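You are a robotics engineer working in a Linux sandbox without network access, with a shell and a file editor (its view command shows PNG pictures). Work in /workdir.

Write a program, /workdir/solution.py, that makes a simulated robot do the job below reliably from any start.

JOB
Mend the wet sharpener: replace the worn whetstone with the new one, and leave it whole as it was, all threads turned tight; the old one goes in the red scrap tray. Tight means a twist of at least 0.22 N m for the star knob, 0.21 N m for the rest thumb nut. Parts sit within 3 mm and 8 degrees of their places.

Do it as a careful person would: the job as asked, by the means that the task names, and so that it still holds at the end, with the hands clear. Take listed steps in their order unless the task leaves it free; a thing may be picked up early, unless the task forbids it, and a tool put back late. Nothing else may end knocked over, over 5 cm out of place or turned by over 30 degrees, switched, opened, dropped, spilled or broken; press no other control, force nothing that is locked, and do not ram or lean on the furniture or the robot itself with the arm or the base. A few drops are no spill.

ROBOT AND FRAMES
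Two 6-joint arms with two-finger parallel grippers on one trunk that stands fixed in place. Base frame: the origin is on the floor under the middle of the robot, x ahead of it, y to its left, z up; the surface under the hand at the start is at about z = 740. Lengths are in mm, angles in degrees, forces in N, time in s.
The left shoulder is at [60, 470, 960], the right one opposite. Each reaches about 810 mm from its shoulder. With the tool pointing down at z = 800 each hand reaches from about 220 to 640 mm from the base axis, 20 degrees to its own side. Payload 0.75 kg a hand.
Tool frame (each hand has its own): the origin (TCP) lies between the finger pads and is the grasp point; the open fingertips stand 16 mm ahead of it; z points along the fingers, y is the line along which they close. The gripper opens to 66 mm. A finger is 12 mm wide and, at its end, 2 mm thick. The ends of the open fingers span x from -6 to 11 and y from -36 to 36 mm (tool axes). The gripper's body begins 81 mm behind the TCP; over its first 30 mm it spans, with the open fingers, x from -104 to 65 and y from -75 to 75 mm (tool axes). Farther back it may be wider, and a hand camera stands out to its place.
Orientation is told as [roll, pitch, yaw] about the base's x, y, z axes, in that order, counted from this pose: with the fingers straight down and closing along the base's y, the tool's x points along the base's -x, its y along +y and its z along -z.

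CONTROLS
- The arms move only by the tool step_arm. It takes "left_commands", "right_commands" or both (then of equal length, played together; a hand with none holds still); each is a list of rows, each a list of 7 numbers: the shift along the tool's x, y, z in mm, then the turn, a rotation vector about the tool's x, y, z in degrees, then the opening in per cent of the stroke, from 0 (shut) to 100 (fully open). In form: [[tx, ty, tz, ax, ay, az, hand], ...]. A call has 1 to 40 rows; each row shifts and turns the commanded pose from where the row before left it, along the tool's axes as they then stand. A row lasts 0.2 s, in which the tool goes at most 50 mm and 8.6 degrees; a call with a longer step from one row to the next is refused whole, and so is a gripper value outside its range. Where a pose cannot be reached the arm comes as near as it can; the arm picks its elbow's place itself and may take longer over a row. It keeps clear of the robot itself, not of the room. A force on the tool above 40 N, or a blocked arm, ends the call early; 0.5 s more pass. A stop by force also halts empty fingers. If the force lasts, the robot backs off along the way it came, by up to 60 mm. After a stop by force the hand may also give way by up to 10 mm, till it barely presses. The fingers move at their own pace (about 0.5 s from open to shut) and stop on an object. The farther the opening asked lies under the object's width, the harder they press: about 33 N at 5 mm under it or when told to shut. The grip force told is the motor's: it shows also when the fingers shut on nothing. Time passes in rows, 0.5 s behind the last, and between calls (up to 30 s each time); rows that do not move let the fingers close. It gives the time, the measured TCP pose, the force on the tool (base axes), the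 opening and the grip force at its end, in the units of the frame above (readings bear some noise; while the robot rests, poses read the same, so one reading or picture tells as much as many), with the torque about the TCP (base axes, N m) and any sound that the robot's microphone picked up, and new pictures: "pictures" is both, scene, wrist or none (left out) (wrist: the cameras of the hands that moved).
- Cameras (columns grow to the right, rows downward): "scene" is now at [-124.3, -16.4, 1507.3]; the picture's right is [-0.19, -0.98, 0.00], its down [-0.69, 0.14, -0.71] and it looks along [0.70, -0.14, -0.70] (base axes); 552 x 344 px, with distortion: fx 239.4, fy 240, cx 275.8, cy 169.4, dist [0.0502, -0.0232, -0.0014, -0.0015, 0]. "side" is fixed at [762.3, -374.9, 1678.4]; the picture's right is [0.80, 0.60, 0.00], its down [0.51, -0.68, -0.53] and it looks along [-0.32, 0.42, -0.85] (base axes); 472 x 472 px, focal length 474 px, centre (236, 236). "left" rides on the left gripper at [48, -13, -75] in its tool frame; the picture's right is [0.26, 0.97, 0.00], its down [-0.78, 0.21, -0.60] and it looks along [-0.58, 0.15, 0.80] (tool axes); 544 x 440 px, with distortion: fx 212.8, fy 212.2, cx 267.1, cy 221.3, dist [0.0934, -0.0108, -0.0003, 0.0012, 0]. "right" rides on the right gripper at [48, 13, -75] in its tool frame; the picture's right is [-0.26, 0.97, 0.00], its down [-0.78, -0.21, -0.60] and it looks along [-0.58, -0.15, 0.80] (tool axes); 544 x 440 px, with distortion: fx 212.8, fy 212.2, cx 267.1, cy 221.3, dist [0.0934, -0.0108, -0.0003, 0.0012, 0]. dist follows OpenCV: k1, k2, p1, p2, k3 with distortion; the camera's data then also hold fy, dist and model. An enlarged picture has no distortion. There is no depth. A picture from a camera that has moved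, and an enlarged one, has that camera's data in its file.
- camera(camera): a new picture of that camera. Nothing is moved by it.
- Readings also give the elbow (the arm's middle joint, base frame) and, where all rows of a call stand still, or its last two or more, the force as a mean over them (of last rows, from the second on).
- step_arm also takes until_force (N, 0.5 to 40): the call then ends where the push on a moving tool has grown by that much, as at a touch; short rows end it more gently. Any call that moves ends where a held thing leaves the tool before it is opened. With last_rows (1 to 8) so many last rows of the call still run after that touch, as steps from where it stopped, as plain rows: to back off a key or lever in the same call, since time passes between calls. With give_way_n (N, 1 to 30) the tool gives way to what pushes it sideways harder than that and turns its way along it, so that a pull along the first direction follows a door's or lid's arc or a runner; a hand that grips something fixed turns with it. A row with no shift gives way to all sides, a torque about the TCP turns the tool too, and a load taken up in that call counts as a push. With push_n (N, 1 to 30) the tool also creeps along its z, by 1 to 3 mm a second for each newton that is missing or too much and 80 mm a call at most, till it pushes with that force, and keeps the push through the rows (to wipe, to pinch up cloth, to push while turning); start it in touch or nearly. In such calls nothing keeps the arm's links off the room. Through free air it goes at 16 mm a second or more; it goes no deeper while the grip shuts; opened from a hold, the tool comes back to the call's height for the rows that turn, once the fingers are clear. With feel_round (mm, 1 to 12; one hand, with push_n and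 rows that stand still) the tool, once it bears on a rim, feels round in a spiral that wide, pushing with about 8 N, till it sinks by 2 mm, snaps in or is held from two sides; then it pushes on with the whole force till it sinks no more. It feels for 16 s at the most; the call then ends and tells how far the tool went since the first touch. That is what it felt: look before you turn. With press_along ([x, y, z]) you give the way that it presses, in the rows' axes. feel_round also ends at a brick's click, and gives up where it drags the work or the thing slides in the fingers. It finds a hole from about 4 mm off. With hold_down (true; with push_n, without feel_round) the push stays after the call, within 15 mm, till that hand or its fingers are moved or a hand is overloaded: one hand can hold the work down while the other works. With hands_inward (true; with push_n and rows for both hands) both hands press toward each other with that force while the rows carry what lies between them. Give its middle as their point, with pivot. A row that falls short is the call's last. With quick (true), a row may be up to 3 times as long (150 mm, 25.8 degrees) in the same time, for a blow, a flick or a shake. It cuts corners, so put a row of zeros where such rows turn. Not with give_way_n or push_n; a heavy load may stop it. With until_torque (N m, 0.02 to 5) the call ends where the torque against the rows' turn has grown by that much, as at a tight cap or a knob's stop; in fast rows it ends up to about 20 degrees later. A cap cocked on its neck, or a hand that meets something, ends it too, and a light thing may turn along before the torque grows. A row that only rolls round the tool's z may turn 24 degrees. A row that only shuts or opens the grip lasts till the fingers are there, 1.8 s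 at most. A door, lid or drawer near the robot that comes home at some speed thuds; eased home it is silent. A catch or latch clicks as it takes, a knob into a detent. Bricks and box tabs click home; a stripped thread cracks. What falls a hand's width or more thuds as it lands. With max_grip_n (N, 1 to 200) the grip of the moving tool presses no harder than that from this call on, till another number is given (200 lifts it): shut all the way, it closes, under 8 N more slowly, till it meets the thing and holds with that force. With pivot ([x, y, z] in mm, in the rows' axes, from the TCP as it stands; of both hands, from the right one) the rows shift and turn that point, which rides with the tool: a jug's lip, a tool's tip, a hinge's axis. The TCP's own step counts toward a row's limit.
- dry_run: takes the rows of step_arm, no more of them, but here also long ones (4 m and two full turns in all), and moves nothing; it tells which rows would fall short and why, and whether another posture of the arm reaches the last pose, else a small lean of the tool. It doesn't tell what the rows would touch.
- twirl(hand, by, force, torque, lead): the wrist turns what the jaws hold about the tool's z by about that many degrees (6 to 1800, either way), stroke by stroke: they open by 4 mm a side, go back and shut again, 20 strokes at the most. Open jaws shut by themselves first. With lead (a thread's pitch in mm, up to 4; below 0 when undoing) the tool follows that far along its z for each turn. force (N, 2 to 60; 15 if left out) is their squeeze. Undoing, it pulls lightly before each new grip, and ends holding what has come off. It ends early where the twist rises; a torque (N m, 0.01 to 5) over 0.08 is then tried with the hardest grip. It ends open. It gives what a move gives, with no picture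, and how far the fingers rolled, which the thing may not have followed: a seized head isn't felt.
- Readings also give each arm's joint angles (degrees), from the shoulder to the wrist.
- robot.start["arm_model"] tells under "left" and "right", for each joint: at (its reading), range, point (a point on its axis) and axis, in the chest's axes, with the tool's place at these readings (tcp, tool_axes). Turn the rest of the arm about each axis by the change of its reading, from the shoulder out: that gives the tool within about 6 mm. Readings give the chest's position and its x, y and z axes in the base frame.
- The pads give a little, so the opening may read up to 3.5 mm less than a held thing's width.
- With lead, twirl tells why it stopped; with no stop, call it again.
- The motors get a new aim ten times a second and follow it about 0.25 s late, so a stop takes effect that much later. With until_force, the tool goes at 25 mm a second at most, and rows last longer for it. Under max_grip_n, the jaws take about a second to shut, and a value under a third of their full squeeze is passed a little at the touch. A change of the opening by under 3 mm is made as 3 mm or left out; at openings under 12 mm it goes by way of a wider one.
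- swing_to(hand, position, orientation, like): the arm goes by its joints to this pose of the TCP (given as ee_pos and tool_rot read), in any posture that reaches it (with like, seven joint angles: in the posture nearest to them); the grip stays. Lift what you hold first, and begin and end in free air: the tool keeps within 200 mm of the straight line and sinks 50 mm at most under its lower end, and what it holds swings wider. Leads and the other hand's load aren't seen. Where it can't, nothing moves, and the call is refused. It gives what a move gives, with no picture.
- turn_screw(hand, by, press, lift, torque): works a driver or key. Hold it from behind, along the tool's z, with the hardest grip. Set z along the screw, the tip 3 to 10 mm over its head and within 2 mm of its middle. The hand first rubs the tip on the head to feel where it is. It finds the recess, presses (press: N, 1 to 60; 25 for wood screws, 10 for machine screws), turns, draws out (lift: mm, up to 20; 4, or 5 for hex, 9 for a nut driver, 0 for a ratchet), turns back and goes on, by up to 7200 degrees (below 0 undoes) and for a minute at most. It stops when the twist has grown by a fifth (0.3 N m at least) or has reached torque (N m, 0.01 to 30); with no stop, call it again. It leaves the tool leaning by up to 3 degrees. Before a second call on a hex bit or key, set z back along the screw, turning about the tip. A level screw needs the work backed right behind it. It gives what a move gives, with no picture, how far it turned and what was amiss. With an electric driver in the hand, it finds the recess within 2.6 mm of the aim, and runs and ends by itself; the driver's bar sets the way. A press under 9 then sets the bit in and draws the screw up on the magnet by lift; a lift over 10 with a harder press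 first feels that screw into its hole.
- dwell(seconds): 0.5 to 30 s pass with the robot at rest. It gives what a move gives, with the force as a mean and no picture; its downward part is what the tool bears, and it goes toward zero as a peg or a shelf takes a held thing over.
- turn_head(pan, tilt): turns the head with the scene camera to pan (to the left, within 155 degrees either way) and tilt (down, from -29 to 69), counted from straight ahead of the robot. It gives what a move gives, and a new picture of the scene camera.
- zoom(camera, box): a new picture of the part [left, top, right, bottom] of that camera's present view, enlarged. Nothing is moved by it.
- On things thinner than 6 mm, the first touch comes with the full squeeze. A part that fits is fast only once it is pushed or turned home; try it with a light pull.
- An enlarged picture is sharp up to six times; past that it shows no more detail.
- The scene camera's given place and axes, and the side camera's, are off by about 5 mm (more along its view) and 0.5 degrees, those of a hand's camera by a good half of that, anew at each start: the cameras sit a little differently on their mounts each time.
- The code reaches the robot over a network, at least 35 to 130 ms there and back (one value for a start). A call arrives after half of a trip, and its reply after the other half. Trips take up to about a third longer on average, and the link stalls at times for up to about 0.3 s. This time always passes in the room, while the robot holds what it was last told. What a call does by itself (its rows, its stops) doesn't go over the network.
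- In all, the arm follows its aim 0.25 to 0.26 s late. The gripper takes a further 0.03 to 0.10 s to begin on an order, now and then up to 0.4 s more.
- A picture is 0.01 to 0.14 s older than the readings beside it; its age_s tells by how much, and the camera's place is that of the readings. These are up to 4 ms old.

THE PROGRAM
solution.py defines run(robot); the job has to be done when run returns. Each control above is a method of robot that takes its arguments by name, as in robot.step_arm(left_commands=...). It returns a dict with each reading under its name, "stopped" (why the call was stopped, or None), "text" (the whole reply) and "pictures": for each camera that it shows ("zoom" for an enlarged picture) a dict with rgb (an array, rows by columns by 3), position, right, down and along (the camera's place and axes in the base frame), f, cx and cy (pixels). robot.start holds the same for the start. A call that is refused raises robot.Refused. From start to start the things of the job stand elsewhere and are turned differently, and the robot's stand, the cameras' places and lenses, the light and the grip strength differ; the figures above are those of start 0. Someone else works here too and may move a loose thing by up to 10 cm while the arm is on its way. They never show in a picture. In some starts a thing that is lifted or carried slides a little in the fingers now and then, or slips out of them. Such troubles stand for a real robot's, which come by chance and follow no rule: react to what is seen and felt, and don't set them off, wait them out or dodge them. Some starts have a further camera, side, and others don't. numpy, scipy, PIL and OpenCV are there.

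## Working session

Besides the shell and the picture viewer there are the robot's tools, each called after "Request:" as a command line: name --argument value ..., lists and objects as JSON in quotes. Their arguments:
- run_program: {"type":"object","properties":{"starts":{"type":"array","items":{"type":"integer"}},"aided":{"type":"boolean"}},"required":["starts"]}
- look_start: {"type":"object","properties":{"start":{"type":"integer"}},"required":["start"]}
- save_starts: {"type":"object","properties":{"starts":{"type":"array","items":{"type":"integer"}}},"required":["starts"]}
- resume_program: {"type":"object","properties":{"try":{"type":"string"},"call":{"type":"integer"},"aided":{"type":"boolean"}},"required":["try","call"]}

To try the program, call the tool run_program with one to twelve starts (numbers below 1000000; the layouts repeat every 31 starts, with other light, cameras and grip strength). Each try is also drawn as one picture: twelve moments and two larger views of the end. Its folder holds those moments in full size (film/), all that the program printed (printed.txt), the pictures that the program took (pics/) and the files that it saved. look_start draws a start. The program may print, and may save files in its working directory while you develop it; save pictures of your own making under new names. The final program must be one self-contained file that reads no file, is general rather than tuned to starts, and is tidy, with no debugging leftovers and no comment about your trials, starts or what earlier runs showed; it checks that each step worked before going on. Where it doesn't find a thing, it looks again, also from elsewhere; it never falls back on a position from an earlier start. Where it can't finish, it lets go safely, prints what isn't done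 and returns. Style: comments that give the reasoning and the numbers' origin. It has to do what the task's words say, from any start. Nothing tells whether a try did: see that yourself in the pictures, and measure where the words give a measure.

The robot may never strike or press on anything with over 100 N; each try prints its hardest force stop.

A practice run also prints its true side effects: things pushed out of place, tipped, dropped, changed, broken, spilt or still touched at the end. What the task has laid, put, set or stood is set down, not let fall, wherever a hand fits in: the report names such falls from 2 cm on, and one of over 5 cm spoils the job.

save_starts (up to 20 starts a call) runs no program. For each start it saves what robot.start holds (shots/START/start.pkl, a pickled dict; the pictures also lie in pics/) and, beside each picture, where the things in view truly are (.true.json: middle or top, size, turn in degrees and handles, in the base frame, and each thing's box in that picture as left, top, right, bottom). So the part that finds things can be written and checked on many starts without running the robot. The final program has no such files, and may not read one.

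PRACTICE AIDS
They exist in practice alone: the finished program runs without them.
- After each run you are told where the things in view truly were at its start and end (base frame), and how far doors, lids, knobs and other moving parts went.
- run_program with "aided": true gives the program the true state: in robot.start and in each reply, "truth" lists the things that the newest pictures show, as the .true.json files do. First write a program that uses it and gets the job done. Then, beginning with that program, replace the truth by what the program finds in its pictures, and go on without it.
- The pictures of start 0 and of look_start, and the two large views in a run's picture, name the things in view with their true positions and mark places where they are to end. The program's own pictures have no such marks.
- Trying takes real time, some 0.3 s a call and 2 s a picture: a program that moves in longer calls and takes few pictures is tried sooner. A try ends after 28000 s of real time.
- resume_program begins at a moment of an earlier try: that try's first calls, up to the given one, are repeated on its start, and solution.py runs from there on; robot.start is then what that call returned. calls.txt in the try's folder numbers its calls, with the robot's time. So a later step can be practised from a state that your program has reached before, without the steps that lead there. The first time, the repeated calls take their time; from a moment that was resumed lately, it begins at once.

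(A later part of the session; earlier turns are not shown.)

```bash
cd /workdir && cat src/5_*.py src/6_*.py
```

```text
# ----------------------------------------------------------------------------------------- arms

class Linkage:
    """An arm's geometry in the base frame; the sizes are those of robot.start["arm_model"].
    With all six joints at zero the arm stands straight up."""

    LINKS = np.array([ORIGIN, (59.55, 0, 300), 300 * EZ, ORIGIN, ORIGIN, 199.74 * EZ])
    UPPER_ARM, FOREARM, HAND = length(LINKS[[1, 2, 5]])
    CRANK = np.degrees(np.arctan2(LINKS[1, 0], LINKS[1, 2]))
    # The joints' ranges, less the postures round a straight wrist, in which it cannot steer.
    LOW, HIGH = np.array([(-175, -104, 2, -140, 14, -175), (175, 70, 178, 140, 126, 175)])

    def __init__(self, sign, chest):
        self.sign, self.shoulder = sign, np.add(chest, (60, 470 * sign, 0))
        self.axes = np.array([-sign * EZ, EY, EY, -sign * EZ, EY, -sign * EZ])
        # Here, ahead of its shoulder, the hand neither hides the board nor hinders the other.
        self.idle = self.joints(down(self.shoulder + (200, 70 * sign, 80)))

    def frames(self, q):
        T = frame(place=self.shoulder)
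        for angle, axis, link in zip(q, self.axes, self.LINKS):
            yield T
            R = turn(angle * axis)
            T = T @ frame(R, R @ link)
        yield T

    def pose(self, q):
        return list(self.frames(q))[-1]

    def slope(self, q, point=ORIGIN):
        """The shift of a point of the tool, and its turn, per degree of each joint."""
        *joints, tool = self.frames(q)
        axes = np.array([T[:3, :3] @ axis for T, axis in zip(joints, self.axes)])
        arms = apply(tool, point) - np.array(joints)[:, :3, 3]
        return np.hstack([np.radians(np.cross(axes, arms)), axes]).T

    def levers(self, q, point=ORIGIN):
        """The lever (m) with which a weight at that point bears on each joint."""
        return -np.degrees(self.slope(q, point)[2]) / 1000

    def wrist(self, tool):
        """The wrist's middle as seen from the shoulder."""
        return tool[:3, 3] - self.HAND * tool[:3, 2] - self.shoulder

    def joints(self, tool):
        """The joint angles for a pose, with the elbow up."""
        wrist, a, b = self.wrist(tool), self.UPPER_ARM, self.FOREARM
        bend = np.arccos(np.clip((wrist @ wrist - a * a - b * b) / (2 * a * b), -1, 1))
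        lift = (np.arctan2(wrist[2], length(wrist[:2]))
                + np.arctan2(b * np.sin(bend), a + b * np.cos(bend)))
        shoulder, elbow = 90 - np.degrees(lift) - self.CRANK, np.degrees(bend) + self.CRANK
        R = (turn(heading(wrist) * EZ) @ turn((shoulder + elbow) * EY)).T @ tool[:3, :3]
        return np.array([-self.sign * heading(wrist), shoulder, elbow, -self.sign * heading(R[:, 2]),
                         np.degrees(np.arccos(np.clip(R[2, 2], -1, 1))),
                         -self.sign * heading((-R[2, 0], R[2, 1]))])


class Drive:
    """Moves an arm's joints to given angles.

    A soft joint with friction stays put while its command lies within some play of it, and is
    dragged along beyond that. So a command runs ahead of its joint by the play, and above it by
    the droop under the arm's weight and the load. What this leaves over is learnt as it goes.
    """

    # In degrees, and degrees per m of lever; from how the readings follow small steps.
    PLAY = np.array([0.28, 0.16, 0.28, 0.16, 0.13, 0.27])
    PLAY_PER_LEVER = np.array([0, 1.1, 0.46, 0, 0, 0])
    DROOP_PER_LEVER = np.array([0, 2.7, 0.48, 5.2, 3.6, 0])
    STIFFNESS = np.array([3, 3, 2.8, 1, 1.5, 0.5])      # N m per degree
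    JITTER = 0.5        # each new command lands about this far (mm) from where it is sent
    STROKE = 66

    def __init__(self, robot, side):
        self.robot, self.side = robot, side
        self.arm = Linkage(1 if side == "left" else -1, robot.start["chest position"])
        self.opening, self.weight, self.load_point = self.STROKE, 0, ORIGIN
        self.bias, self.extra_play = np.zeros(6), np.zeros(6)
        self.read(robot.start)
        self.restart()

    def read(self, reply):
        self.reply, self.gap = reply, reply[self.side + "_finger_gap"]
        roll, pitch, yaw = reply[self.side + "_tool_rot"]
        tool = frame(turn(yaw * EZ) @ turn(pitch * EY) @ turn(roll * EX) @ DOWN,
                     reply[self.side + "_ee_pos"])
        # Joints and pose are both rounded to 0.1; each is the sharper in other directions.
        q = np.delete(reply[self.side + "_joint angles"], 2)
        self.q, _ = kalman(q, np.eye(6), self.arm.slope(q), offset(tool, self.arm.pose(q)),
                           variances(3 * [2], 3 * [1]))
        self.twist = tool[:3, 2] @ reply[self.side + "_ft_torque"]

    def restart(self):
        """At the start and after a stop the command is not told; it must be about the one that
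        keeps the arm where it is. Its error is a rigid move about where it stands now."""
        self.command = self.aim(self.q, 0)
        self.anchor = self.command[:3, 3]
        self.doubt = variances(3 * [3], 3 * [0.4], 6 * [0.12], 6 * [0.07])

    def play(self, q):
        return self.PLAY + self.PLAY_PER_LEVER * np.abs(self.arm.levers(q)) + self.extra_play

    def aim(self, q, way):
        """The command that leaves the joints at q when they come this way (1, -1, or 0: idle)."""
        droop = (self.DROOP_PER_LEVER * self.arm.levers(q)
                 + self.weight * self.arm.levers(q, self.load_point) / self.STIFFNESS)
        return self.arm.pose(q - droop - self.bias + way * self.play(q))

    def row(self, shift=ORIGIN, spin=ORIGIN):
        self.command = self.command @ frame(turn(spin), shift)
        return [*map(float, shift), *map(float, spin), 100 * self.opening / self.STROKE]

    def rows_to(self, aim):
        """Rows to that command, within a row's limits of 50 mm and 8.6 degrees."""
        count = int((length(offset(aim, self.command).reshape(2, 3)) / (49, 8.5)).max()) + 1
        for left in range(count, 0, -1):
            step = inverse(self.command) @ aim
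            yield self.row(step[:3, 3] / left, turn_vector(step[:3, :3]) / left)

    def run(self, rows, **options):
        """Play the rows. Returns why the robot stopped early, if it did."""
        for k in range(0, len(rows), 40):
            self.read(self.robot.step_arm(**{self.side + "_commands": rows[k:k + 40]}, **options))
            stopped = self.reply["stopped"] or "out of reach" in self.reply["text"] and "out of reach"
            if stopped:
                self.restart()
                return stopped

    def follow(self, path, free=True, **options):
        """Go through the joint angles of the path, about a row each. Only a move through free
        air tells anything about the arm itself."""
        start, q, way, rows = self.q, self.q, np.zeros(6), []
        for goal in path:
            moving = np.abs(goal - q) > 0.04        # less is lost in the readings' rounding
            q, way = np.where(moving, goal, q), np.where(moving, np.sign(goal - q), way)
            rows += self.rows_to(self.aim(q, way))
        stopped = self.run(rows, **options)
        if stopped:
            raise Trouble(stopped)
        if free:
            self.learn(q, way, np.abs(q - start))

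    def learn(self, expected, way, distance):
        """Share the joints' miss out among the command's error, their bias and their play."""
        miss, slipped = self.q - expected, (way == 0) & (np.abs(self.q - expected) > 0.12)
        way = np.where(slipped, np.sign(miss), way)
        miss += slipped * way * self.play(expected)
        rigid = np.eye(6)
        rigid[:3, 3:] = np.radians(np.cross(np.eye(3), self.command[:3, 3] - self.anchor)).T
        gearing = np.linalg.pinv(self.arm.slope(expected), 1e-4)
        slope = np.hstack([gearing @ rigid, np.eye(6), -np.diag(way)])
        # The straighter the arm, the farther its joints turn for the command's jitter.
        scatter = np.hypot(0.1, self.JITTER * length(gearing[:, :3]))
        # The bias wanders with the posture, and a miss far beyond the usual means it has jumped.
        jump = np.maximum(np.abs(miss) - 3 * scatter, 0)
        self.doubt += variances(np.zeros(6), 0.02 + 0.004 * np.minimum(distance, 25) + jump / 2,
                                6 * [0.01])
        noise = variances(np.where(way == 0, 99, scatter))
        change, self.doubt = kalman(np.zeros(18), self.doubt, slope, miss, noise)
        self.command = shifted(self.command, change[:6], self.anchor)
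        # Larger misses than these come from touching something, not from the joints.
        self.bias = np.clip(self.bias + change[6:12], -1.5, 1.5)
        self.extra_play = np.clip(self.extra_play + change[12:], -0.12, 0.4)

    def relax(self, **options):
        """Put the commands in the middle of the play, where the joints hold best."""
        self.follow([self.q], free=False, **options)

    def picture(self):
        self.relax(pictures="wrist")
        return self.reply["pictures"][self.side]

    def bear(self, weight, point=ORIGIN):
        self.weight, self.load_point = weight, point
        self.relax()

    def set_jaws(self, opening):
        self.opening = opening
        self.run([self.row()])

    def roll(self, angle, step=24, **options):
        """Turn the last joint alone, clockwise as seen from behind the tool."""
        count = int(np.ceil(abs(angle) / step))
        return self.run([self.row(spin=angle / count * EZ) for _ in range(count)], **options)


class Hand:
    """An arm that moves in the sharpener's frame, calibrated by its own camera.

    The calibration has 18 numbers: the errors of the six joint readings, of the camera's mount
    (shift and turn) and of the sharpener's place before the robot (shift and turn).
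    """

    REACH = 593         # from shoulder to wrist; at 606 the arm is straight and cannot steer
    EASY = 575          # farther out, each row's jitter lets the hand bob by several mm

    def __init__(self, robot, side, bench):
        self.drive, self.bench = Drive(robot, side), bench
        self.arm = self.drive.arm
        self.mount = inverse(self.arm.pose(self.drive.q)) @ View(robot.start["pictures"][side]).told
        self.errors = np.zeros(18)
        self.doubt = variances(3 * [1], 3 * [2], 3 * [3], 3 * [0.5], 3 * [10], 0.2, 0.2, 1)
        self.knows_fingers = self.calibrated = False
        # The part in the hand, and its pose in the tool's frame: as gripped, and as last seen.
        self.held = self.gripped = self.inhand = None

    # ---- where the hand is

    def base(self, errors):
        return shifted(self.bench.robot_base, errors[12:], ORIGIN)

    def pose_at(self, q, errors):
        return self.base(errors) @ self.arm.pose(q + errors[:6])

    def eye(self, errors):
        return shifted(self.mount, errors[6:12], self.mount[:3, 3])

    def camera(self, errors):
        return self.pose_at(self.drive.q, errors) @ self.eye(errors)

    @property
    def tool(self):
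        return self.pose_at(self.drive.q, self.errors)

    @property
    def point(self):
        """The point of the tool that has to be exact: a held part's base, else the pads."""
        return self.inhand[:3, 3] if self.held else PADS

    def joints(self, tool):
        q = self.arm.joints(inverse(self.base(self.errors)) @ tool) - self.errors[:6]
        return (q + 180) % 360 - 180

    def wrist(self, tool):
        return self.arm.wrist(inverse(self.base(self.errors)) @ tool)

    def within_reach(self, tool):
        """The pose, leaned toward the shoulder by as much as the arm needs to get there. Each
        degree gives 3.5 mm. Threads bear about 3 degrees, so from 2 on the arm stretches too."""
        axis = self.bench.robot_base[:3, :3] @ unit(np.cross(self.wrist(tool), EZ))
        pivot = apply(tool, self.point)
        reach = self.REACH + np.clip(0.7 * (length(self.wrist(tool)) - self.REACH - 7), 0, 7)
        for _ in range(60):
            excess = length(self.wrist(tool)) - reach
            if excess < 0.05:
                break
            tool = shifted(tool, np.r_[ORIGIN, axis * min(excess / 3.5, 3)], pivot)
        return tool

    def strain(self, tool, part, rise, reliefs):
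        """How awkward it is to hold the part with the tool there and to lift it by rise; infinite
        if that is out of reach, or if the hand would come too near to something."""
        slack = 3 if self.held else 0       # a grip never comes out quite as it was planned
        stretch = length(self.wrist(up(tool, rise)))
        # A lean makes up for 12 mm of reach; near the base's axis the wrist would meet the trunk.
        if stretch > self.REACH + 12 + slack or length((self.wrist(tool) + self.arm.shoulder)[:2]) < 250:
            return np.inf
        tool = self.within_reach(tool) if stretch > self.REACH else tool
        q, points = self.joints(tool), apply(up(tool, slack), hand_points(part.opening))
        tight, roomy = (relief.clearance(points) < 0 for relief in reliefs)
        if tight or np.minimum(q - self.arm.LOW, self.arm.HIGH - q).min() < 8 - slack:
            return np.inf
        # The camera looks along the tool's -x, and had best face the sharpener.
        averted = 1 + unit(tool[:2, 0]) @ unit((MIDDLE - tool[:3, 3])[:2])
        cramped = max(0, 260 - length(self.wrist(tool)[:2])) / 15
        # A finger in a stone's bore cannot keep far from the spindle, but should miss it.
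        grazing = 8 - length(points[points[:, 2] < SPINDLE_TOP + slack, :2]).min(initial=8)
        return (tilt(tool) / 10 + 1.2 * averted + 3 * roomy + cramped + abs(q[5]) / 200
                + max(0, stretch - 550) / 20 + max(0, stretch - self.REACH) + grazing / 3)

    # ---- looking

    def riders(self):
        """The fingers and what they hold."""
        held = [Body(self.held.shapes, self.inhand)] if self.held else []
        return [body.moved(self.tool) for body in [fingers(self.drive.gap), *held]]

    def learn(self, predict, seen, noise):
        """Correct the calibration by a pose that was seen; predict gives it for any errors."""
        before = self.errors
        for _ in range(2):
            expected = predict(self.errors)
            slope = np.transpose([offset(predict(self.errors + 0.01 * e), expected) / 0.01
                                  for e in np.eye(18)])
            self.errors, doubt = kalman(before, self.doubt, slope, offset(seen, expected)
                                        + slope @ (self.errors - before), noise)
        self.doubt = doubt

    def see_fingers(self, view):
        """The fingertips fix the camera's place on the gripper."""
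        view.pose = self.eye(self.errors)
        # Glints show edges within the black fingers that could be taken for their outline.
        view.lab[..., 0] = np.maximum(view.lab[..., 0], 22)
        shifts = [frame(place=p) for p in lattice(*3 * [spaced(-12, 12, 1.5)])]
        pose, found = fit(view, finger_ends(self.drive.gap), [], shifts,
                          variances(3 * [3], 3 * [0.02]))
        if found.share > 0.7:
            def pads(camera):
                return frame(place=apply(inverse(camera), PADS))
            self.learn(lambda errors: pads(self.eye(errors)), pads(inverse(pose) @ view.pose),
                       variances(0.2, 0.2, 0.3, 3 * [1]))
            self.knows_fingers = True

    def look(self):
        """Take a picture, and calibrate the hand by what it shows of the sharpener."""
        picture = self.drive.picture()
        if not self.knows_fingers and not self.held:
            self.see_fingers(View(picture))
        view = View(picture)
        # The errors change a little with the posture.
        self.doubt += variances(6 * [0.03], np.zeros(6), 3 * [0.2], ORIGIN)
        view.pose = self.camera(self.errors)
        landmarks = self.bench.landmarks()
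        others = self.riders() + [p for p in self.bench.lying(self.held) if p not in landmarks]
        if self.calibrated:
            found = aim_camera(view, landmarks, others, 0, variances(3 * [3], 3 * [1]))
        else:
            found = aim_camera(view, landmarks, others, 7, variances(3 * [8], 3 * [2]))
        if found.share > 0.55 and found.count > 60:
            self.learn(self.camera, view.pose, found.covariance + variances(3 * [0.15], 3 * [0.04]))
            self.calibrated = True
        view.pose = self.camera(self.errors)
        return view

    def see_held(self, view):
        """Find how the part sits in the fingers. One picture tells its distance badly, so it is
        taken to be where it was gripped, unless it has clearly slid down or swivelled."""
        if not self.holds():
            raise Trouble(f"the {self.held.name} has slipped out of the fingers")
        tool, axes = self.tool, np.kron(np.eye(2), self.tool[:3, :3])
        body = Body(self.held.shapes, tool @ self.gripped)
        firm = axes @ variances(0.7, 0.4, 0.7, 0.7, 1, 2 if self.held.tight else 1) @ axes.T

        def trial(changes, covariance):
            moves = [shifted(np.eye(4), change, apply(tool, PADS)) for change in changes]
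            return fit(view, body, self.riders()[:1], moves, covariance)

        pose, found = trial(lattice([0], [0], spaced(-9, 1.5, 1.5), [0], [0], [0]),
                            firm + variances(0, 0, 4, ORIGIN))
        if found.share < 0.55:
            changes = lattice(spaced(-6, 6, 1.5), [0], spaced(-3, 9, 1.5), [0],
                              spaced(-12, 12, 4), [0])
            other, loose = trial(changes @ axes.T, axes @ variances(4, 1, 5, 2, 8, 3) @ axes.T)
            if loose.share > 0.75:
                pose, found = other, loose
        if found.share < 0.45:      # it may not stand out against a shadow
            return
        if (length(offset(pose, body.pose).reshape(2, 3)) > (3, 4)).any():
            self.gripped = inverse(tool) @ pose
        else:
            pose, _ = trial([np.zeros(6)], firm)
        self.inhand = inverse(tool) @ pose

    # ---- moving

    def straight(self, start, goal, step):
        """Joint angles along a straight line, eased at both ends; step is the top speed per row."""
        change, pivot = offset(goal, start, self.point), apply(start, self.point)
        count = max(length(change[:3]) / step, length(change[3:]) / 6)
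        return [self.joints(self.within_reach(shifted(start, share * change, pivot)))
                for share in eased(count)]

    def move(self, goal, step=12, free=True):
        self.drive.follow(self.straight(self.tool, goal, step), free)

    def miss(self, goal):
        return offset(self.within_reach(goal), self.tool, self.point)

    def settle(self, goal, tolerance):
        """Go to a pose in free air, and correct till the point is that near to its place."""
        far = 0
        for _ in range(8):
            miss = self.miss(goal)
            # Height and lean matter less, and a stretched arm cannot keep them any better.
            if length(miss[:2]) < tolerance and abs(miss[2]) < 2.2 and length(miss[3:]) < 1.2:
                return
            far = far + 1 if length(miss[:3]) > 5 else 0
            if far > 4:
                raise Trouble("something holds the hand back")
            self.move(goal, step=6)

    def slide(self, line, start, end, step):
        """Take the tool from one height over a pose to another, where something may guide or
        stop its load. Tells whether it kept up; 3.5 mm of lag press with about 10 N."""
        for goal in (up(line, height) for height in spaced(start, end, step)[1:]):
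            for _ in range(3):      # jitter alone can leave it behind, but not time after time
                self.move(goal, step=3, free=False)
                if np.sign(end - start) * self.miss(goal)[2] < 3.5:
                    break
            else:
                return False
        return True

    def travel(self, goal):
        """Go up, across and straight down to the goal, as low as clears everything."""
        start, relief = self.tool, self.bench.relief(self.held, 14, [SPINDLE])
        points = hand_points(self.drive.gap if self.held else Drive.STROKE)
        if self.held:
            points = np.vstack([points, apply(self.inhand, self.held.points)])
        for level in np.arange(min(start[2, 3], goal[2, 3]), 400, 10):
            here, there = (up(T, max(0, level - T[2, 3])) for T in (start, goal))
            a, b = (self.joints(self.within_reach(T)) for T in (here, there))
            count = max(length(there[:3, 3] - here[:3, 3]) / 40, np.abs(b - a)[3:].max() / 8)
            across = [a + share * (b - a) for share in eased(count)]
            if all(relief.clearance(apply(self.pose_at(q, self.errors), points)) > 12
                   for q in across):
                self.drive.follow(self.straight(start, here, 25) + across)
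                if there[2, 3] > goal[2, 3]:
                    self.move(goal, step=20)
                return
        raise GiveUp("there is no free way for the hand")

    def withdraw(self):
        self.travel(self.pose_at(self.arm.idle, self.errors))

    # ---- holding

    def shut_on(self, part):
        self.drive.set_jaws(0)
        if abs(self.drive.gap - part.width) > 3.5:
            self.drive.set_jaws(part.opening)
            raise Trouble(f"the fingers missed the {part.name}")

    def take(self, part, grip):
        self.shut_on(part)
        self.gripped = self.inhand = inverse(self.tool) @ part.pose
        self.gripped[1, 3] = inverse(grip)[1, 3]        # the pads have centred it
        self.held, part.untouched, part.fallen = part, False, False
        self.drive.bear(part.weight, apply(self.inhand, part.middle))

    def holds(self):
        return self.held and abs(self.drive.gap - self.held.width) < 5

    def let_go(self):
        """Leave the weight to what is under the part, so that the arm doesn't spring, and open."""
        part, self.held = self.held, None
        part.pose = self.tool @ self.inhand
        self.drive.bear(0)
        self.drive.set_jaws(part.opening)
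```

```bash
cd /workdir && cat src/7_*.py
```

```text
# ------------------------------------------------------------------------------------ the bench

MOVED = 110         # someone may move a loose thing by up to 10 cm
CLEAR = 0.78        # shadows and grooves can match up to three quarters of a small part's outline


def merit(fitted):
    """The points of a fit that found an edge, less a part of those that did not."""
    _, found = fitted
    return found.count * found.share


def fixed(found):
    """A piece of a straight edge matches anywhere along it, and so does not fix a place."""
    return np.linalg.eigvalsh(found.covariance[:2, :2]).max() < 2.5 ** 2


def distinct(fits):
    """The poses of the fits that match best, one for each place."""
    poses = []
    for pose, found in sorted(fits, key=lambda fitted: -fitted[1].share):
        if found.share > 0.5 and found.count > 13 and all(
                length((pose - other)[:2, 3]) > 25 for other in poses):
            poses.append(pose)
    return poses


class Bench:
    """What is known of the sharpener and the loose things round it."""

    def __init__(self, robot):
        self.robot = robot
        # The base frame's pose: level, and as the head's camera with its mounting error has it.
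        self.robot_base = self.head_base = None
        self.scene = None
        self.feeder, self.rest = make_feeder(), make_rest()
        self.nuts = [make_nut("left", POSTS[0]), make_nut("right", POSTS[1])]
        self.knob, self.flange = make_knob(), make_flange()
        self.worn, self.new, self.tray = make_worn_stone(), make_new_stone(), make_tray()
        self.in_the_way = [self.feeder, *self.nuts, self.rest, self.knob, self.flange]
        self.parts = [*self.in_the_way, self.worn, self.new, self.tray]
        self.fixtures = [SHARPENER, LEAFLET]
        self.barred = []        # places where something unseen has been felt

    def lying(self, but):
        return [part for part in self.parts if part is not but and part.pose is not None]

    def landmarks(self):
        return [SHARPENER, SPINDLE, *(part for part in self.parts if part.untouched)]

    def relief(self, but, margin, more=()):
        return Relief([*self.fixtures, *more, *self.lying(but)], margin)

    def free_poses(self, part, spots, turns, margin=4, reserved=()):
        """Spot by spot, the poses in which the part would lie clear of all else, on the board or
        the housing."""
        ground, margins = self.relief(part, 0), self.relief(part, margin, [*reserved, *self.barred])
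        for (x, y, _), level in zip(spots, ground.under(spots)):
            for pose in (at(x, y, level) @ turned for turned in turns if level in (0, DECK)):
                points = apply(pose, part.points)
                if margins.under(points).max() <= level and (ground.under(points) == level).mean() > 0.8:
                    yield pose

    def stands(self, part, sign):
        """Free places for the part, each with a price for its distance from the part's usual
        stand on that side."""
        usual = np.array([*part.stand, 0]) * (1, sign, 1)
        ways = lattice(spaced(-240, 240, 4), spaced(-200, 200, 8), [0])
        turns = [at(yaw=yaw) for yaw in range(0, 360 if part.period == 360 else 1, 90)]
        # The stands of the larger parts that are still to come off are kept free.
        reserved = [Body(other.shapes, at(other.stand[0], sign * other.stand[1]))
                    for other in (self.rest, self.flange) if other.untouched and other is not part]
        poses = self.free_poses(part, usual + ways[np.argsort(length(ways))], turns, 4, reserved)
        return [(length(pose[:2, 3] - usual[:2]) / 3, pose @ spin)
                for pose in islice(poses, 250) for spin in part.spins]

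    def stands_free(self, part):
        """Whether the part stands upright where it is in nothing's way."""
        spot, yaw = part.pose[:3, 3], heading(part.pose[:, 0])
        return any(length(offset(pose, part.pose)) < 5
                   for pose in self.free_poses(part, spot[None], [at(yaw=yaw)], 0))

    # ---- finding things

    def find_sharpener(self):
        """Fix the sharpener's frame by the head's camera. The robot faces the table, so the
        search covers what the arms can reach, with the board at about the height of the table."""
        for pan, tilt_down in ((0, 50), (20, 45), (-20, 55)):
            view = View(self.robot.turn_head(pan=pan, tilt=tilt_down)["pictures"]["scene"])
            guesses = likely_poses(view, SHARPENER.shapes, np.array([430, 0, BOARD_HEIGHT]),
                                   (180, 330), [at(yaw=yaw) for yaw in range(-24, 25, 6)])
            pose, found = max((fit(view, Body(SHARPENER.shapes, guess), [], [np.eye(4)],
                                   variances(10, 10, 5, 0.4, 0.4, 3)) for guess in guesses),
                              key=lambda result: result[1].count)
            if found.share < 0.4:
                continue
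            self.scene, self.head_base = view, inverse(pose)
            view.pose = self.head_base @ view.told
            close = self.overview(MIDDLE, (200, 420))
            found = aim_camera(close, self.landmarks(), [], 1, variances(3 * [5], 3 * [0.4]))
            if found.share > 0.45:
                self.head_base = close.pose @ inverse(close.told)
                self.robot_base = inverse(upright(inverse(self.head_base)))
                return
        raise GiveUp("the sharpener is not to be seen")

    def overview(self, centre, span):
        """An enlarged picture from the head, of the table within span of the centre."""
        corners = self.scene.project(centre * (1, 1, 0) + lattice(*zip(-np.array(span), span), (0, 90)))
        box = np.clip([corners.min(0), corners.max(0)], 0, self.scene.size).astype(int)
        view = View(self.robot.zoom(camera="scene", box=box.ravel().tolist())["pictures"]["zoom"])
        view.pose = self.head_base @ view.told
        return view

    def fit_near(self, view, part, believed, riders):
        """The part's pose and its match, within some millimetres of the believed pose."""
        yaws = ((-8, 0, 8) if toppled(believed) else spaced(-36, 36, 9) if part.period == 72
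                else (-4, 0, 4) if part.period else (0,))

        def trial(pose, spread, lean):
            shifts = (spaced(-2 * s, 2 * s, 1.5) if s > 1 else [0] for s in spread)
            moves = [shifted(np.eye(4), np.array([*shift, 0, 0, yaw]), pose[:3, 3])
                     for *shift, yaw in lattice(*shifts, yaws)]
            return fit(view, Body(part.shapes, pose), self.cover(part, riders), moves,
                       variances(spread, lean, lean, max(yaws) + 0.1))

        # One picture tells a small thing's distance badly. So it is taken to be centred on its
        # spindle or stud, or to lie on what is under it, unless that fits clearly worse.
        pose, relief = part.levelled(believed), self.relief(part, 0)
        if part.guided(pose):
            pose[:2, 3], spread = part.seat[:2, 3], (0.5, 0.5, 3)
        else:
            ground = np.median(relief.under(apply(pose, part.points)))
            pose, spread = up(pose, ground - part.lowest(pose)), (3, 3, 0.8)
        pose, found = trial(pose, spread, 1)
        if found.share < 0.75:
            other, loose = trial(believed, (3, 3, 2), 3)
            if loose.share > found.share + 0.2 and part.sunk(other, relief) < 5:
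                return other, loose
        return pose, found

    def locate(self, view, part, riders=()):
        pose, found = self.fit_near(view, part, part.pose, riders)
        if part.fallen and found.share < 0.85:      # how it lies may show better from here
            fits = self.candidates(view, part, apply(part.pose, part.middle), (8, 8), riders)
            if fits and fits[0][1].share > found.share + 0.12:
                pose, found = fits[0]
        return self.has_colour(view, part, pose, riders) and self.accept(part, pose, found, 0.5)

    def has_colour(self, view, part, pose, riders):
        """Edges alone can be had by chance, as among the worn stone's grooves."""
        points = apply(pose, part.core)
        points = points[view.shows(points) & ~hidden(view.eye, points, self.cover(part, riders), 1, 5)]
        return len(points) > 2 and view.coloured(points[None], part.colour)[0] >= part.colour.share

    def candidates(self, view, part, centre, span, riders=(), raised=0, fallen=True):
        """Fits of the part within span of the centre, best first. It may be on its seat, or on
        whatever else is there; if it has fallen, it may lie in any way."""
        relief, others = self.relief(part, 0), self.cover(part, riders)
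        feet, wide = part.points[::len(part.points) // 100 + 1], max(span) > 50
        step = np.clip(np.degrees(4 * view.pixel_size(centre) / part.radius), 4, 15)
        twins = [nut for nut in self.nuts if part in self.nuts and nut is not part]
        fits = []

        def sift(turned, places):
            points = apply(turned, feet)
            ground = relief.under((places[:, None] + points).reshape(-1, 3))
            heights = ground.reshape(len(places), -1) - points[:, 2]
            places[:, 2] = heights.max(1) + raised
            # It must be borne on every side of its middle, as nearly as the few lies allow.
            bearing = heights > heights.max(1, keepdims=True) - 3 - part.radius / 6
            borne = (bearing @ (points @ compass(1, 1)[1].T > -part.radius / 8)).all(1)
            share = view.coloured(places[:, None] + apply(turned, part.core), part.colour)
            return places[borne & (share > 0.7 * part.colour.share)]

        def consider(pose, found):
            if self.has_colour(view, part, pose, riders) and all(
                    length((pose - twin.pose)[:2, 3]) > twin.radius for twin in twins):
                # A wrong lie can match well too: often by sinking into the ground, and, as it
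                # shows more of its edges, by a fifth more points than the upright one.
                doubt = (1 + (part.sunk(pose, relief) / 4) ** 2) * (1.2 if pose[2, 2] < 0.99 else 1)
                fits.append((pose, found._replace(count=found.count / doubt)))

        if part.seat is not None and (abs(part.seat[:2, 3] - centre[:2]) < span).all():
            consider(*self.fit_near(view, part, up(part.seat, 3), riders))
        for lie in part.lies if fallen else part.lies[:1]:
            # From afar only the place matters, and a lean that lifts the rim by 14 mm hardly shows.
            if wide and 1 < np.radians(tilt(lie)) * part.radius < 14:
                continue
            turns = [at(yaw=yaw) @ lie for yaw in self.yaws(part, lie, step)]
            covariance = variances(6, 6, 3, 5, 5, 5 if len(turns) > 1 else 0.1)
            for guess in likely_poses(view, part.shapes, centre, span, turns, sift):
                consider(*fit(view, Body(part.shapes, guess), others, [np.eye(4)], covariance, (9, 5, 3)))
            if wide and any(found.share > 0.88 and found.count > 25 for _, found in fits):
                break
        return sorted(fits, key=merit, reverse=True)

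    def yaws(self, part, lie, step):
        """The ways that the part may point when it lies like that."""
        if part is self.rest:       # both ends look alike; it is taken to have turned least
            return heading(part.pose[:, 0]) + np.arange(-90, 90, step)
        period = part.period if tilt(lie) < 1 else 360
        return np.arange(0, period or 1, step if part.period else 15)

    def board_candidates(self, part, **options):
        """As candidates, from the head: on each half of the board and the table round it."""
        fits = []
        for centre in np.array([(20.0, 220, 0), (20, -220, 0)]):
            view = self.overview(centre, (210, 260))
            fits += self.candidates(view, part, centre, (180, 230), **options)
        return sorted(fits, key=merit, reverse=True)

    def choose(self, part, fits, share=0.55, count=14):
        return bool(fits) and self.accept(part, *fits[0], share, count)

    def neighbours(self, part, place):
        """The loose things that someone could have moved into the way of the part at that place."""
        return [thing for thing in self.lying(part) if not (part.guided(place) or thing.guided(thing.pose))
                and length((thing.pose - place)[:2, 3]) < thing.radius + part.radius + MOVED]

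    def any_moved(self, view, things, riders):
        """Whether any of the things is seen to have left its place, and is found at another."""
        before = [thing.pose[:3, 3] for thing in things]
        for thing, centre in zip(things, before):
            if len(Outline(view, [thing], self.cover(thing, riders)).points) < 20:
                continue
            pose, found = self.fit_near(view, thing, thing.pose, riders)
            if found.share < 0.45:
                fits = self.candidates(view, thing, centre, 2 * [MOVED], riders, fallen=False)
                self.choose(thing, [one for one in fits if fixed(one[1])], CLEAR, 30)
            elif thing is self.tray and fixed(found):       # the head has seen it only roughly
                self.accept(thing, pose, found, CLEAR)
        return any(length(thing.pose[:3, 3] - centre) > 8 for thing, centre in zip(things, before))

    def cover(self, part, riders):
        return [*riders, SHARPENER, SPINDLE, *self.lying(part)]

    @staticmethod
    def accept(part, pose, found, share, count=14):
        if found.share < share or found.count < count:
            return False
        # A slight tilt is the match's error: the part stands on something level.
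        level = part.levelled(pose)
        part.pose = pose if length(offset(pose, level)[3:]) > 3 else level
        return True

    def search_board(self, part, raised=0):
        if not self.choose(part, self.board_candidates(part, raised=raised, fallen=False)):
            raise Trouble(f"the {part.name} is not to be seen")

    def find_new_stone(self):
        self.search_board(self.new, BATTENS.top)
        self.fixtures.append(Body([BATTENS], at(*self.new.pose[:2, 3])))
```

```bash
cd /workdir && cat src/8_*.py
```

```text
# -------------------------------------------------------------------------------------- the job

PITCH = 1.25        # of the M8 threads
LOOSE = 7           # a nut or the knob is free, and rests on its thread's start, this far up
STROKE = 288        # four lobes of the knob; the wrist has 350 degrees
# A bore catches its pin from about 1.2 mm off. After a miss, the aim goes round in two rings,
# each beginning along the tool's x, where its camera is least sure.
RETRIES = [(0, 0), (0, 0), (1.4, 0), (-1.4, 0), (0, 1.3), (0, -1.3),
           (2.6, 0), (-2.6, 0), (1.4, 2), (-1.4, -2), (1.4, -2), (-1.4, 2)]


class Job:
    def __init__(self, robot):
        self.bench = Bench(robot)
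        self.hands = [Hand(robot, side, self.bench) for side in ("left", "right")]
        self.hand = None        # the one over the board; the other waits
        self.part = None        # the one that it works on
        self.looks = []         # the tool's poses from which a part has been sought

    def steps(self):
        """The steps in the leaflet's order, each as its words, its method and any arguments."""
        bench = self.bench
        yield "find the sharpener", self.survey
        yield "find the scrap tray", bench.search_board, bench.tray
        yield "find the new stone", bench.find_new_stone
        for hand in self.hands:
            yield f"calibrate the {hand.drive.side} hand", self.calibrate, hand
        for part in bench.in_the_way:
            yield f"take off the {part.name}", self.lay_aside, part
        yield "put the worn stone in the scrap tray", self.scrap, bench.worn
        for part in [bench.new, *reversed(bench.in_the_way)]:
            if part.tight:
                yield f"fit and tighten the {part.name}", self.fasten, part
            else:
                yield f"fit the {part.name}", self.refit, part

    def persist(self, words, method, *arguments):
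        for attempt in range(6):
            try:
                if attempt:
                    self.recover()
                return method(*arguments)
            except Trouble as trouble:
                print(f"Trying to {words}: {trouble}.")
        raise GiveUp("no attempt worked")

    def recover(self):
        """After a trouble, lay aside what the hand holds for a fresh grip, get the hand clear, and
        see afresh where and how the part lies."""
        hand, part = self.hand, self.part
        if hand and hand.holds():
            # If no stand will do, it goes back where it came from.
            self.put(part, lambda hand: self.stands(part)(hand) + [(99, part.pose)])
        elif hand and hand.held:
            hand.let_go()
        elif hand:
            hand.drive.set_jaws(np.clip(hand.drive.gap + 8, hand.drive.opening, Drive.STROKE))
        if hand:
            hand.move(up(hand.tool, 30), free=False)
        if part:
            self.search(part)

    def finish(self):
        """Leave both hands empty and clear of the work."""
        hand = self.hand
        if hand and not hand.holds():
            self.part = None
        try:
            if hand and (hand.held or hand.drive.opening == 0):
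                self.persist("let go", self.recover)
        except GiveUp:
            if hand.held:       # lower it till something bears it
                hand.slide(hand.tool, 0, TABLE - hand.tool[2, 3], 4)
                hand.let_go()
        self.use(None)

    # ---- getting ready

    def survey(self):
        for drive in (hand.drive for hand in self.hands):
            way = drive.arm.idle - drive.q
            drive.follow([drive.q + share * way for share in eased(np.abs(way).max() / 4)])
        self.bench.find_sharpener()

    def use(self, hand):
        if self.hand not in (None, hand):
            self.hand.withdraw()
        self.hand = hand

    def calibrate(self, hand):
        """Look at the sharpener from well above it. Turning the hand between the looks tells the
        errors of the arm from those of the camera's mount."""
        self.use(hand)
        for x, y, z, yaw in ((-80, 100, 235, -35), (-90, 20, 220, 25), (-10, 140, 215, -90)):
            hand.travel(down((x, y * hand.arm.sign, z), yaw * hand.arm.sign))
            hand.look()
        if not (hand.calibrated and hand.knows_fingers):
            raise Trouble("its camera does not make out the sharpener and the fingers")

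    # ---- choosing hand, grip and place
    # Places are given as a function of the hand: a list of prices and poses, cheapest first.

    def stands(self, part):
        return lambda hand: self.bench.stands(part, hand.arm.sign)

    def clearings(self, part, lie, places):
        """Places all over the board for the part to lie like that, priced by how well a hand
        could go on from there: to turn it farther up, or else to take it to the places."""
        reliefs, places = self.reliefs(part), lru_cache(places)
        if toppled(lie):
            onward = [(hand, grip) for hand, grip in product(self.hands, part.turning)
                      if max((T @ grip)[2, 2] for T in (lie, part.next_lie(lie))) < -0.6]
        else:
            onward = [(hand, grip) for hand, grip in product(self.hands, part.grips)
                      if self.best_place(hand, part, grip, places(hand), reliefs)[0] < np.inf]
        spots = lattice(spaced(-90, 150, 24), spaced(-360, 360, 24), [0])
        turns = [at(yaw=yaw) @ lie for yaw in range(0, 360, 30)]
        priced = [(min(hand.strain(pose @ grip, part, 6, reliefs) for hand, grip in onward), pose)
                  for pose in self.bench.free_poses(part, spots, turns, 6) if onward]
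        priced = sorted((pair for pair in priced if pair[0] < np.inf), key=first)
        return lambda hand: priced

    def reliefs(self, part):
        held = self.hand and self.hand.held
        return [self.bench.relief(part, margin) for margin in (0 if held else 2, 9)]

    def best_place(self, hand, part, grip, places, reliefs):
        best, choice = np.inf, None
        for price, pose in places:
            if price > best:
                break
            price += hand.strain(pose @ grip, part, part.guided(pose) + 6, reliefs)
            if price < best:
                best, choice = price, pose
        return best, choice

    def plan(self, part, places):
        """The hand and the grip that best take the part to one of the places; None if neither
        hand reaches both ends. The part's pose is spun to the like-looking one that is meant."""
        reliefs, best, choice = self.reliefs(part), np.inf, None
        starts = [(0, part.pose @ spin) for spin in part.spins]
        places = lru_cache(places)
        for hand, grip in product(self.hands, part.turning if toppled(part.pose) else part.grips):
            price, start = self.best_place(hand, part, grip, starts, reliefs)
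            if price < best:
                price += self.best_place(hand, part, grip, places(hand), reliefs)[0]
                price += hand is not self.hand
            if price < best:
                best, choice, part.pose = price, (hand, grip), start
        return choice

    # ---- finding a part

    def regard(self, part, distance, span):
        """Point a hand at the part's place from that far, and tell what may be the part."""
        centre = apply(part.pose, part.middle)
        centre[2] = self.bench.relief(part, 6).under(centre[None])[0] + part.middle[2]
        reliefs = self.reliefs(None)
        tools = [down(centre, yaw, pitch) @ frame(place=-distance * EZ)
                 for yaw in range(0, 360, 30) for pitch in range(-40, 41, 10)]
        # A look that is repeated should be from elsewhere.
        price, hand, tool = min(
            ((hand.strain(tool, part, 0, reliefs) + 3 * (hand is not self.hand)
              + 2 * sum(length(offset(tool, past).reshape(2, 3)).max() < 35 for past in self.looks),
              hand, tool) for hand, tool in product(self.hands, tools)), key=first)
        if price == np.inf:
            return []
        self.use(hand)
        self.looks.append(tool)
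        hand.drive.opening = Drive.STROKE
        hand.travel(tool)
        return self.bench.candidates(hand.look(), part, centre, 2 * [span], hand.riders())

    def search(self, part):
        """Find a part that has fallen or been moved: roughly from high over its last place, or
        else from the head; then from close by, which shows how it lies. A match that isn't clear
        counts only if it stays the best."""
        last, seen, part.fallen = part.pose, [], True
        for from_head in (False, True):
            if from_head:
                self.use(None)
            fits = self.bench.board_candidates(part) if from_head else self.regard(part, 170, MOVED)
            for guess in distinct(fits)[:3]:
                part.pose = guess
                fits = self.regard(part, min(170, 30 + 2 * part.radius), 20)
                if self.bench.choose(part, fits, CLEAR):
                    return
                seen += fits[:1]
            part.pose = last
        if not self.bench.choose(part, sorted(seen, key=lambda fitted: -fitted[1].share)):
            raise Trouble(f"the {part.name} is not to be seen")

    def find(self, part):
        """Look at the part. Tells whether it and the things round it were where they were left."""
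        bench, view, riders = self.bench, self.hand.look(), self.hand.riders()
        if bench.locate(view, part, riders):
            return not bench.any_moved(view, bench.neighbours(part, part.pose), riders)
        self.search(part)
        return False

    # ---- carrying

    def hover(self, part, places):
        """Bring a hand over the part, till it lies where the grip was planned. Returns that."""
        self.part = part
        for _ in range(4):
            choice = self.plan(part, places)
            if choice is None:
                return None
            hand, grip = choice
            self.use(hand)
            hand.drive.opening = part.opening
            hand.travel(up(part.pose @ grip, part.height + 12))
            if self.find(part):
                miss = hand.miss(up(part.pose @ grip, part.height + 12))
                if (length(miss.reshape(2, 3)) < 9).all():
                    return grip
        raise Trouble("it does not lie where it was seen")

    def pick(self, part, places):
        """Take the part and lift it free. False if no hand can take it to the places."""
        if part.threaded:
            self.undo(part)
        grip = self.hover(part, places)
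        if grip is None:
            return False
        hand = self.hand
        hand.settle(up(part.pose @ grip, part.height + 6), 1.5)
        if not hand.slide(part.pose @ grip, part.height + 6, 4, 12):
            raise Trouble("the fingers came down on something")
        seen = self.bench.locate(hand.look(), part, hand.riders())
        if not seen or (length(hand.miss(part.pose @ grip).reshape(2, 3)) > 14).any():
            raise Trouble("it is not between the fingers")
        hand.settle(part.pose @ grip, 0.9)
        hand.take(part, grip)
        start = hand.tool
        if not hand.slide(start, 0, part.guided(part.pose) + 7, 5):
            hand.move(start, free=False)
            hand.let_go()
            part.threaded = bool(part.tight and part.guided(part.pose))
            raise Trouble("it does not come free")
        return True

    def approach(self, part, places):
        """Bring the held part close over the best of the places, and return that. It stays higher
        than the loose things round there till a look has shown that none has been moved."""
        hand, bench = self.hand, self.bench
        for _ in range(5):
            _, place = self.best_place(hand, part, inverse(hand.inhand), places(hand),
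                                       self.reliefs(part))
            if place is None:
                break
            things = bench.neighbours(part, place)
            height = 14 + max([part.guided(place)]
                              + [(thing.pose - place)[2, 3] + thing.height for thing in things])
            hand.travel(up(place @ inverse(hand.inhand), height))
            view = hand.look()
            hand.see_held(view)
            if bench.any_moved(view, things, hand.riders()):
                continue
            # The part may hide a low thing that has been moved under it, so it feels its way.
            line = place @ inverse(hand.inhand)
            if not things or height < 27:
                return place
            hand.move(up(line, 27))
            if hand.slide(line, 27, 6, 7):
                return place
            bench.barred.append(Body(part.shapes, place))
            hand.move(up(line, height), free=False)
        raise Trouble("the hand cannot get it there as it holds it")

    def put(self, part, places):
        """Set the held part down at the best of the places, and see where it has come to lie."""
        hand = self.hand
        place = self.approach(part, places)
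        depth = part.guided(place)
        for retry in RETRIES if depth else RETRIES[:2]:
            aim = frame(place=apply(at(yaw=heading(hand.tool[:, 0])), (*retry, 0))) @ place
            hand.settle(up(aim @ inverse(hand.inhand), depth + 5), 1.5)
            if depth:
                hand.see_held(hand.look())
                hand.settle(up(aim @ inverse(hand.inhand), depth + 4), 0.8)
            # The last step presses lightly, so that the part surely stands before it is let go.
            line = aim @ inverse(hand.inhand)
            hand.slide(line, depth + 4, -1.5, 3.5)
            if hand.miss(line)[2] > (-2.5 if depth else -4):
                break
            hand.slide(hand.tool, 0, hand.miss(line)[2] + depth + 6, 5)
        else:
            raise Trouble("it does not go down into its place")
        hand.let_go()
        hand.slide(hand.tool, 0, part.height + 12, 15)
        self.find(part)

    def bring(self, part, places):
        """Tells whether a hand could take the part to one of the places, and has done so."""
        if not self.pick(part, places):
            return False
        self.put(part, places)
        return True

    def carry(self, part, places):
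        """Bring the part to the places, if need be by way of others: a toppled one is turned up
        a quarter turn at a time, and from a clearing another grip or hand may reach farther."""
        for _ in range(7):
            lie = part.lie_at(part.pose)[0]
            if toppled(lie):
                if self.bring(part, self.clearings(part, part.next_lie(lie), places)):
                    continue
            elif self.bring(part, places):
                if not toppled(part.pose):
                    return
                continue
            if not self.bring(part, self.clearings(part, lie if toppled(lie) else np.eye(4), places)):
                break
        raise GiveUp(f"neither hand can bring the {part.name} to its place")

    def lay_aside(self, part):
        if not self.bench.stands_free(part):
            self.carry(part, self.stands(part))

    def scrap(self, part):
        tray = self.bench.tray
        self.carry(part, lambda hand: [(0, up(tray.pose, TRAY_FLOOR) @ spin) for spin in part.spins])
        inside = apply(inverse(tray.pose), part.pose[:3, 3])
        if np.abs(inside[:2]).max() > 26 or tilt(part.pose) > 6:
            raise Trouble("it does not lie flat in the tray")

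    def refit(self, part):
        place = up(part.seat, LOOSE if part.tight else 0)
        self.carry(part, lambda hand: [(0, place @ spin) for spin in part.spins])
        miss = offset(part.pose, place)
        if length(miss[:3]) > 2.8 or tilt(part.pose) > 4 or part.period == 360 and abs(miss[5]) > 6:
            raise Trouble("it does not sit in its place")

    def fasten(self, part):
        if not part.threaded:
            self.refit(part)
        self.tighten(part)

    # ---- threads

    def over_thread(self, part):
        """Bring a hand round the part, with its wrist in the middle of its range. Returns the
        tool's pose there; it is the same at any height of the part, as the pads are long enough."""
        centre = up(part.seat, min(part.grips, key=tilt)[2, 3])[:3, 3]
        # The hand at work keeps on, unless it would be much stretched and the other one less so.
        hand = min(self.hands, key=lambda hand: (
            max(Hand.EASY, length(hand.wrist(down(centre)))) + 2 * (hand is not self.hand)))
        self.part = part

        def axis():
            yaws = heading(part.pose[:, 0]) + 90 + np.arange(0, 360, 36)
            poses = [hand.within_reach(down(centre, yaw)) for yaw in yaws]
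            return min(poses, key=lambda pose: abs(hand.joints(pose)[5]))

        def go_over():
            self.use(hand)
            hand.drive.opening = part.opening
            hand.travel(up(axis(), part.height + 12))

        go_over()
        if not self.find(part):
            go_over()
        if length((part.pose - part.seat)[:2, 3]) > 3 or toppled(part.pose):
            part.threaded = False
            raise Trouble("it is not on its thread")
        if tilt(axis()) > 6:
            raise GiveUp(f"neither hand can stand straight over the {part.name}")
        hand.settle(up(axis(), part.height + 8), 1.5)
        if not hand.slide(axis(), part.height + 8, 2, 12):
            raise Trouble("the fingers came down on something")
        hand.look()
        part.untouched = False
        return axis()

    def angle(self, axis):
        """How far the hand is turned about the thread."""
        hand = self.hand
        return hand.arm.sign * (hand.joints(axis) - hand.drive.q)[5]

    def wind(self, axis, angle):
        """Turn the open hand to that angle about the thread, and centre it there."""
        hand = self.hand
        if length(hand.wrist(axis)) > Hand.EASY:        # or a finger may dip beside the tool rest
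            hand.move(up(axis @ at(yaw=self.angle(axis)), 6), free=False)
        if hand.drive.roll(angle - self.angle(axis), until_torque=0.25):
            raise Trouble("a finger caught on something")
        hand.settle(axis @ at(yaw=angle), 1.0)

    def stroke(self, part, axis, way, **options):
        """One turn of the wrist with the part. Tells whether the twist ended it."""
        drive = self.hand.drive
        self.wind(axis, -way * STROKE / 2)
        self.hand.shut_on(part)
        stopped = drive.roll(way * STROKE, **options)
        if abs(drive.gap - part.width) > 5:
            raise Trouble("it has slipped out of the fingers")
        drive.set_jaws(part.opening)
        return stopped

    def risen(self, part, axis):
        """How far the part stands over its seat, as seen from just above it."""
        self.wind(axis, 0)
        self.hand.slide(axis, 0, part.height + 12, 15)
        self.find(part)
        rise = (part.pose - part.seat)[2, 3]
        part.threaded = rise < LOOSE - 2
        return rise

    def undo(self, part):
        axis = self.over_thread(part)
        turns = max(0, part.seat[2, 3] + LOOSE - part.pose[2, 3]) / PITCH + 1
        for _ in range(int(np.ceil(turns * 360 / STROKE))):
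            self.stroke(part, axis, -1)
        part.pose = at(*part.seat[:3, 3] + LOOSE * EZ, heading(part.pose[:, 0]))
        self.risen(part, axis)
        if part.threaded:
            raise Trouble("it has not come up its thread")

    def tighten(self, part):
        axis = self.over_thread(part)
        hand, drive = self.hand, self.hand.drive
        # A stop comes a quarter of a second late, so the last turn before the seat goes slowly.
        # In quick rows the wrist's own drag can show as 0.12 N m.
        part.threaded = True
        quick = ((part.pose - part.seat)[2, 3] / PITCH - 0.8) * 360 / STROKE
        for count in range(int(quick) + 5):
            if self.stroke(part, axis, 1, step=24 if count + 1 < quick else 8, until_torque=0.22):
                break
        # Grip afresh with room to turn on, a whole number of the knob's lobes back.
        self.wind(axis, self.angle(axis) % 72 - 72)
        drive.roll(-6)
        drive.roll(6, step=2)
        friction, twists = drive.twist, []
        hand.shut_on(part)
        # The twist grows by about 0.02 N m a degree, till the pads slip at about 0.35.
        while len(twists) < 25 and max(twists, default=0) < 1.5 * part.tight:
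            drive.roll(2)
            twists.append(friction - drive.twist)
        drive.relax()
        drive.set_jaws(part.opening)
        part.pose = at(*part.seat[:3, 3], heading(part.pose[:, 0]))
        if self.risen(part, axis) > 2.5 or max(twists) < 1.15 * part.tight:
            raise Trouble("it is not tight on its seat")


def run(robot):
    job = Job(robot)
    steps = list(job.steps())
    try:
        while steps:
            job.persist(*steps[0])
            steps.pop(0)
    except (GiveUp, robot.Refused) as reason:
        print(f"Giving up: {reason}. Not done: {'; '.join(step[0] for step in steps)}.")
    try:
        job.finish()
    except (GiveUp, Trouble, robot.Refused) as reason:
        print(f"The hand is not clear of the work: {reason}.")
```

```bash
cd /workdir && cp -r src src_034pre && awk 'length > 100 {print FILENAME": "FNR": "length}' src/*.py; grep -n " $" src/*.py; cat t/sub.py; cat t/loc.py | head -60; cat dev/watch.py; cat dev/opt.py
```

```text
src/4_model.py: 125: 103
src/4_model.py: 157: 110
src/4_model.py: 167: 108
src/4_model.py: 178: 105
src/4_model.py: 187: 104
src/4_model.py: 189: 117
src/4_model.py: 195: 105
src/5_arm.py: 53: 101
src/5_arm.py: 124: 102
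src/6_hand.py: 70: 105
src/7_bench.py: 61: 105
src/7_bench.py: 109: 104
src/7_bench.py: 153: 103
src/7_bench.py: 193: 106
src/7_bench.py: 218: 107
src/8_job.py: 314: 102
src/8_job.py: 324: 101
src/4_model.py:179:                grips=ribs, weight=1.6, stand=(-44, 275), 
def sub(f,a,b,n=1):
    import glob
    f=glob.glob(f'/workdir/src/{f}_*.py')[0] if isinstance(f,int) else f
    s=open(f).read(); assert s.count(a)>=1,(f,a); assert n!=1 or s.count(a)==1,('many',f,a); open(f,'w').write(s.replace(a,b))
# offline locate / see_held against truth on logged looks.  loc.py [name filter] runs...
exec(open('/workdir/t/inhand.py').read().split("if __name__")[0])
from collections import defaultdict
def cases(runs,filt):
    for run in runs:
        for e in load(run):
            if e['kind']!='look' or not e['truth']: continue
            for name in dict.fromkeys(s[0] for s in e.get('seen',[])):
                if filt in name: yield run,e,name
def evaluate(runs,filt,verbose=True,cache={}):
    key=(tuple(runs),filt)
    if key not in cache: cache[key]=list(cases(runs,filt))
    R=defaultdict(list); rng=np.random.default_rng(1)
    for run,e,name in cache[key]:
        b,v,Q,riders=scene_of(e); p=Q[name]
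        if e['held']: continue
        c,t=truth(e,p,p.pose)
        if c is None or t['tilt']>3: continue
        d=c-apply(p.pose,centre(p))
        if length(d)>12: continue
        p.pose=upright(at(*(d+rng.normal(0,1,3)))@p.pose)
        if p.period==72: p.pose=at(*p.pose[:3,3],t['yaw']+90-90+rng.normal(0,5))
        kind=name.replace('left ','').replace('right ','')+(' seat' if p.guided(p.pose) else ' stand')
        got=[]; old=Bench.accept
        def acc(part,pose,found,*a): got.append(found); return old(part,pose,found,*a)
        b.accept=acc; ok=b.locate(v,p,riders); err=apply(p.pose,centre(p))-c
        R[kind].append((*(err@e['tool'][:3,:3]),ok,got[-1].share,tilt(p.pose)))
        if verbose and (not ok or length(err)>2.3): print('   ',run,e['call'],name,ok,[(round(g.share,2),int(g.count)) for g in got],err.round(1))
    for k,r in sorted(R.items()):
        r=np.array(r,float); g=r[r[:,3]>0]
        print(f"{k:20s} n {len(r):3d} fail {len(r)-len(g)} mean {g[:,:3].mean(0)} sd {g[:,:3].std(0)} max {np.abs(g[:,:3]).max(0).round(1)} share min {r[:,4].min():.2f} med {np.median(r[:,4]):.2f} tilt {g[:,5].max():.1f}")
RUNS=[os.path.basename(r) for r in sorted(glob.glob('/workdir/runs/02[789]_*')+glob.glob('/workdir/runs/0[3-9]?_*'))]
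if __name__=='__main__': evaluate(sys.argv[2:] or RUNS,sys.argv[1])

@wrap(Job,'plan')
def _(old,job,part,places):
    t=_time.process_time(); c=old(job,part,places)
    if toppled(part.pose) or c is None or _time.process_time()-t>3: say('  plan',part.name,'cpu',round(_time.process_time()-t),'lie',part.pose[2,:3],c and (c[0].drive.side,(part.pose@c[1])[:3,2],c[1][:3,2]))
    return c
@wrap(Bench,'candidates')
def _(old,b,view,part,centre,span,*a):
    t=_time.process_time(); f=old(b,view,part,centre,span,*a); seen=[]
    for pose,m in f:
        if len(seen)<3 and not any(abs(pose[2,2]-p[2,2])<.3 and length((pose-p)[:3,3])<6 for p,_ in seen): seen.append((pose,m))
    if part.name not in('scrap tray','new stone') or part.pose is None or span[0]<100: say('  cands',part.name,'cpu',round(_time.process_time()-t),[(round(merit(s)),round(float(s[1].share),2),s[0][:3,3].round().tolist(),round(np.degrees(np.arccos(np.clip(s[0][2,2],-1,1))))) for s in seen],'TRUE',[((np.array(t['centre'])-D.origin).round().tolist(),t['tilt']) for t in D.truth if t['name']==NAMES[part.name] and 'centre' in t])
    return f

UNTIL=None; VERB=0; SEED=0
SLIPS={'drip feeder':.15,'left thumb nut':.2,'right thumb nut':.2,'star knob':.35,'stone flange':.25,'tool rest':.2,'worn stone':.2,'new stone':.25}
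```

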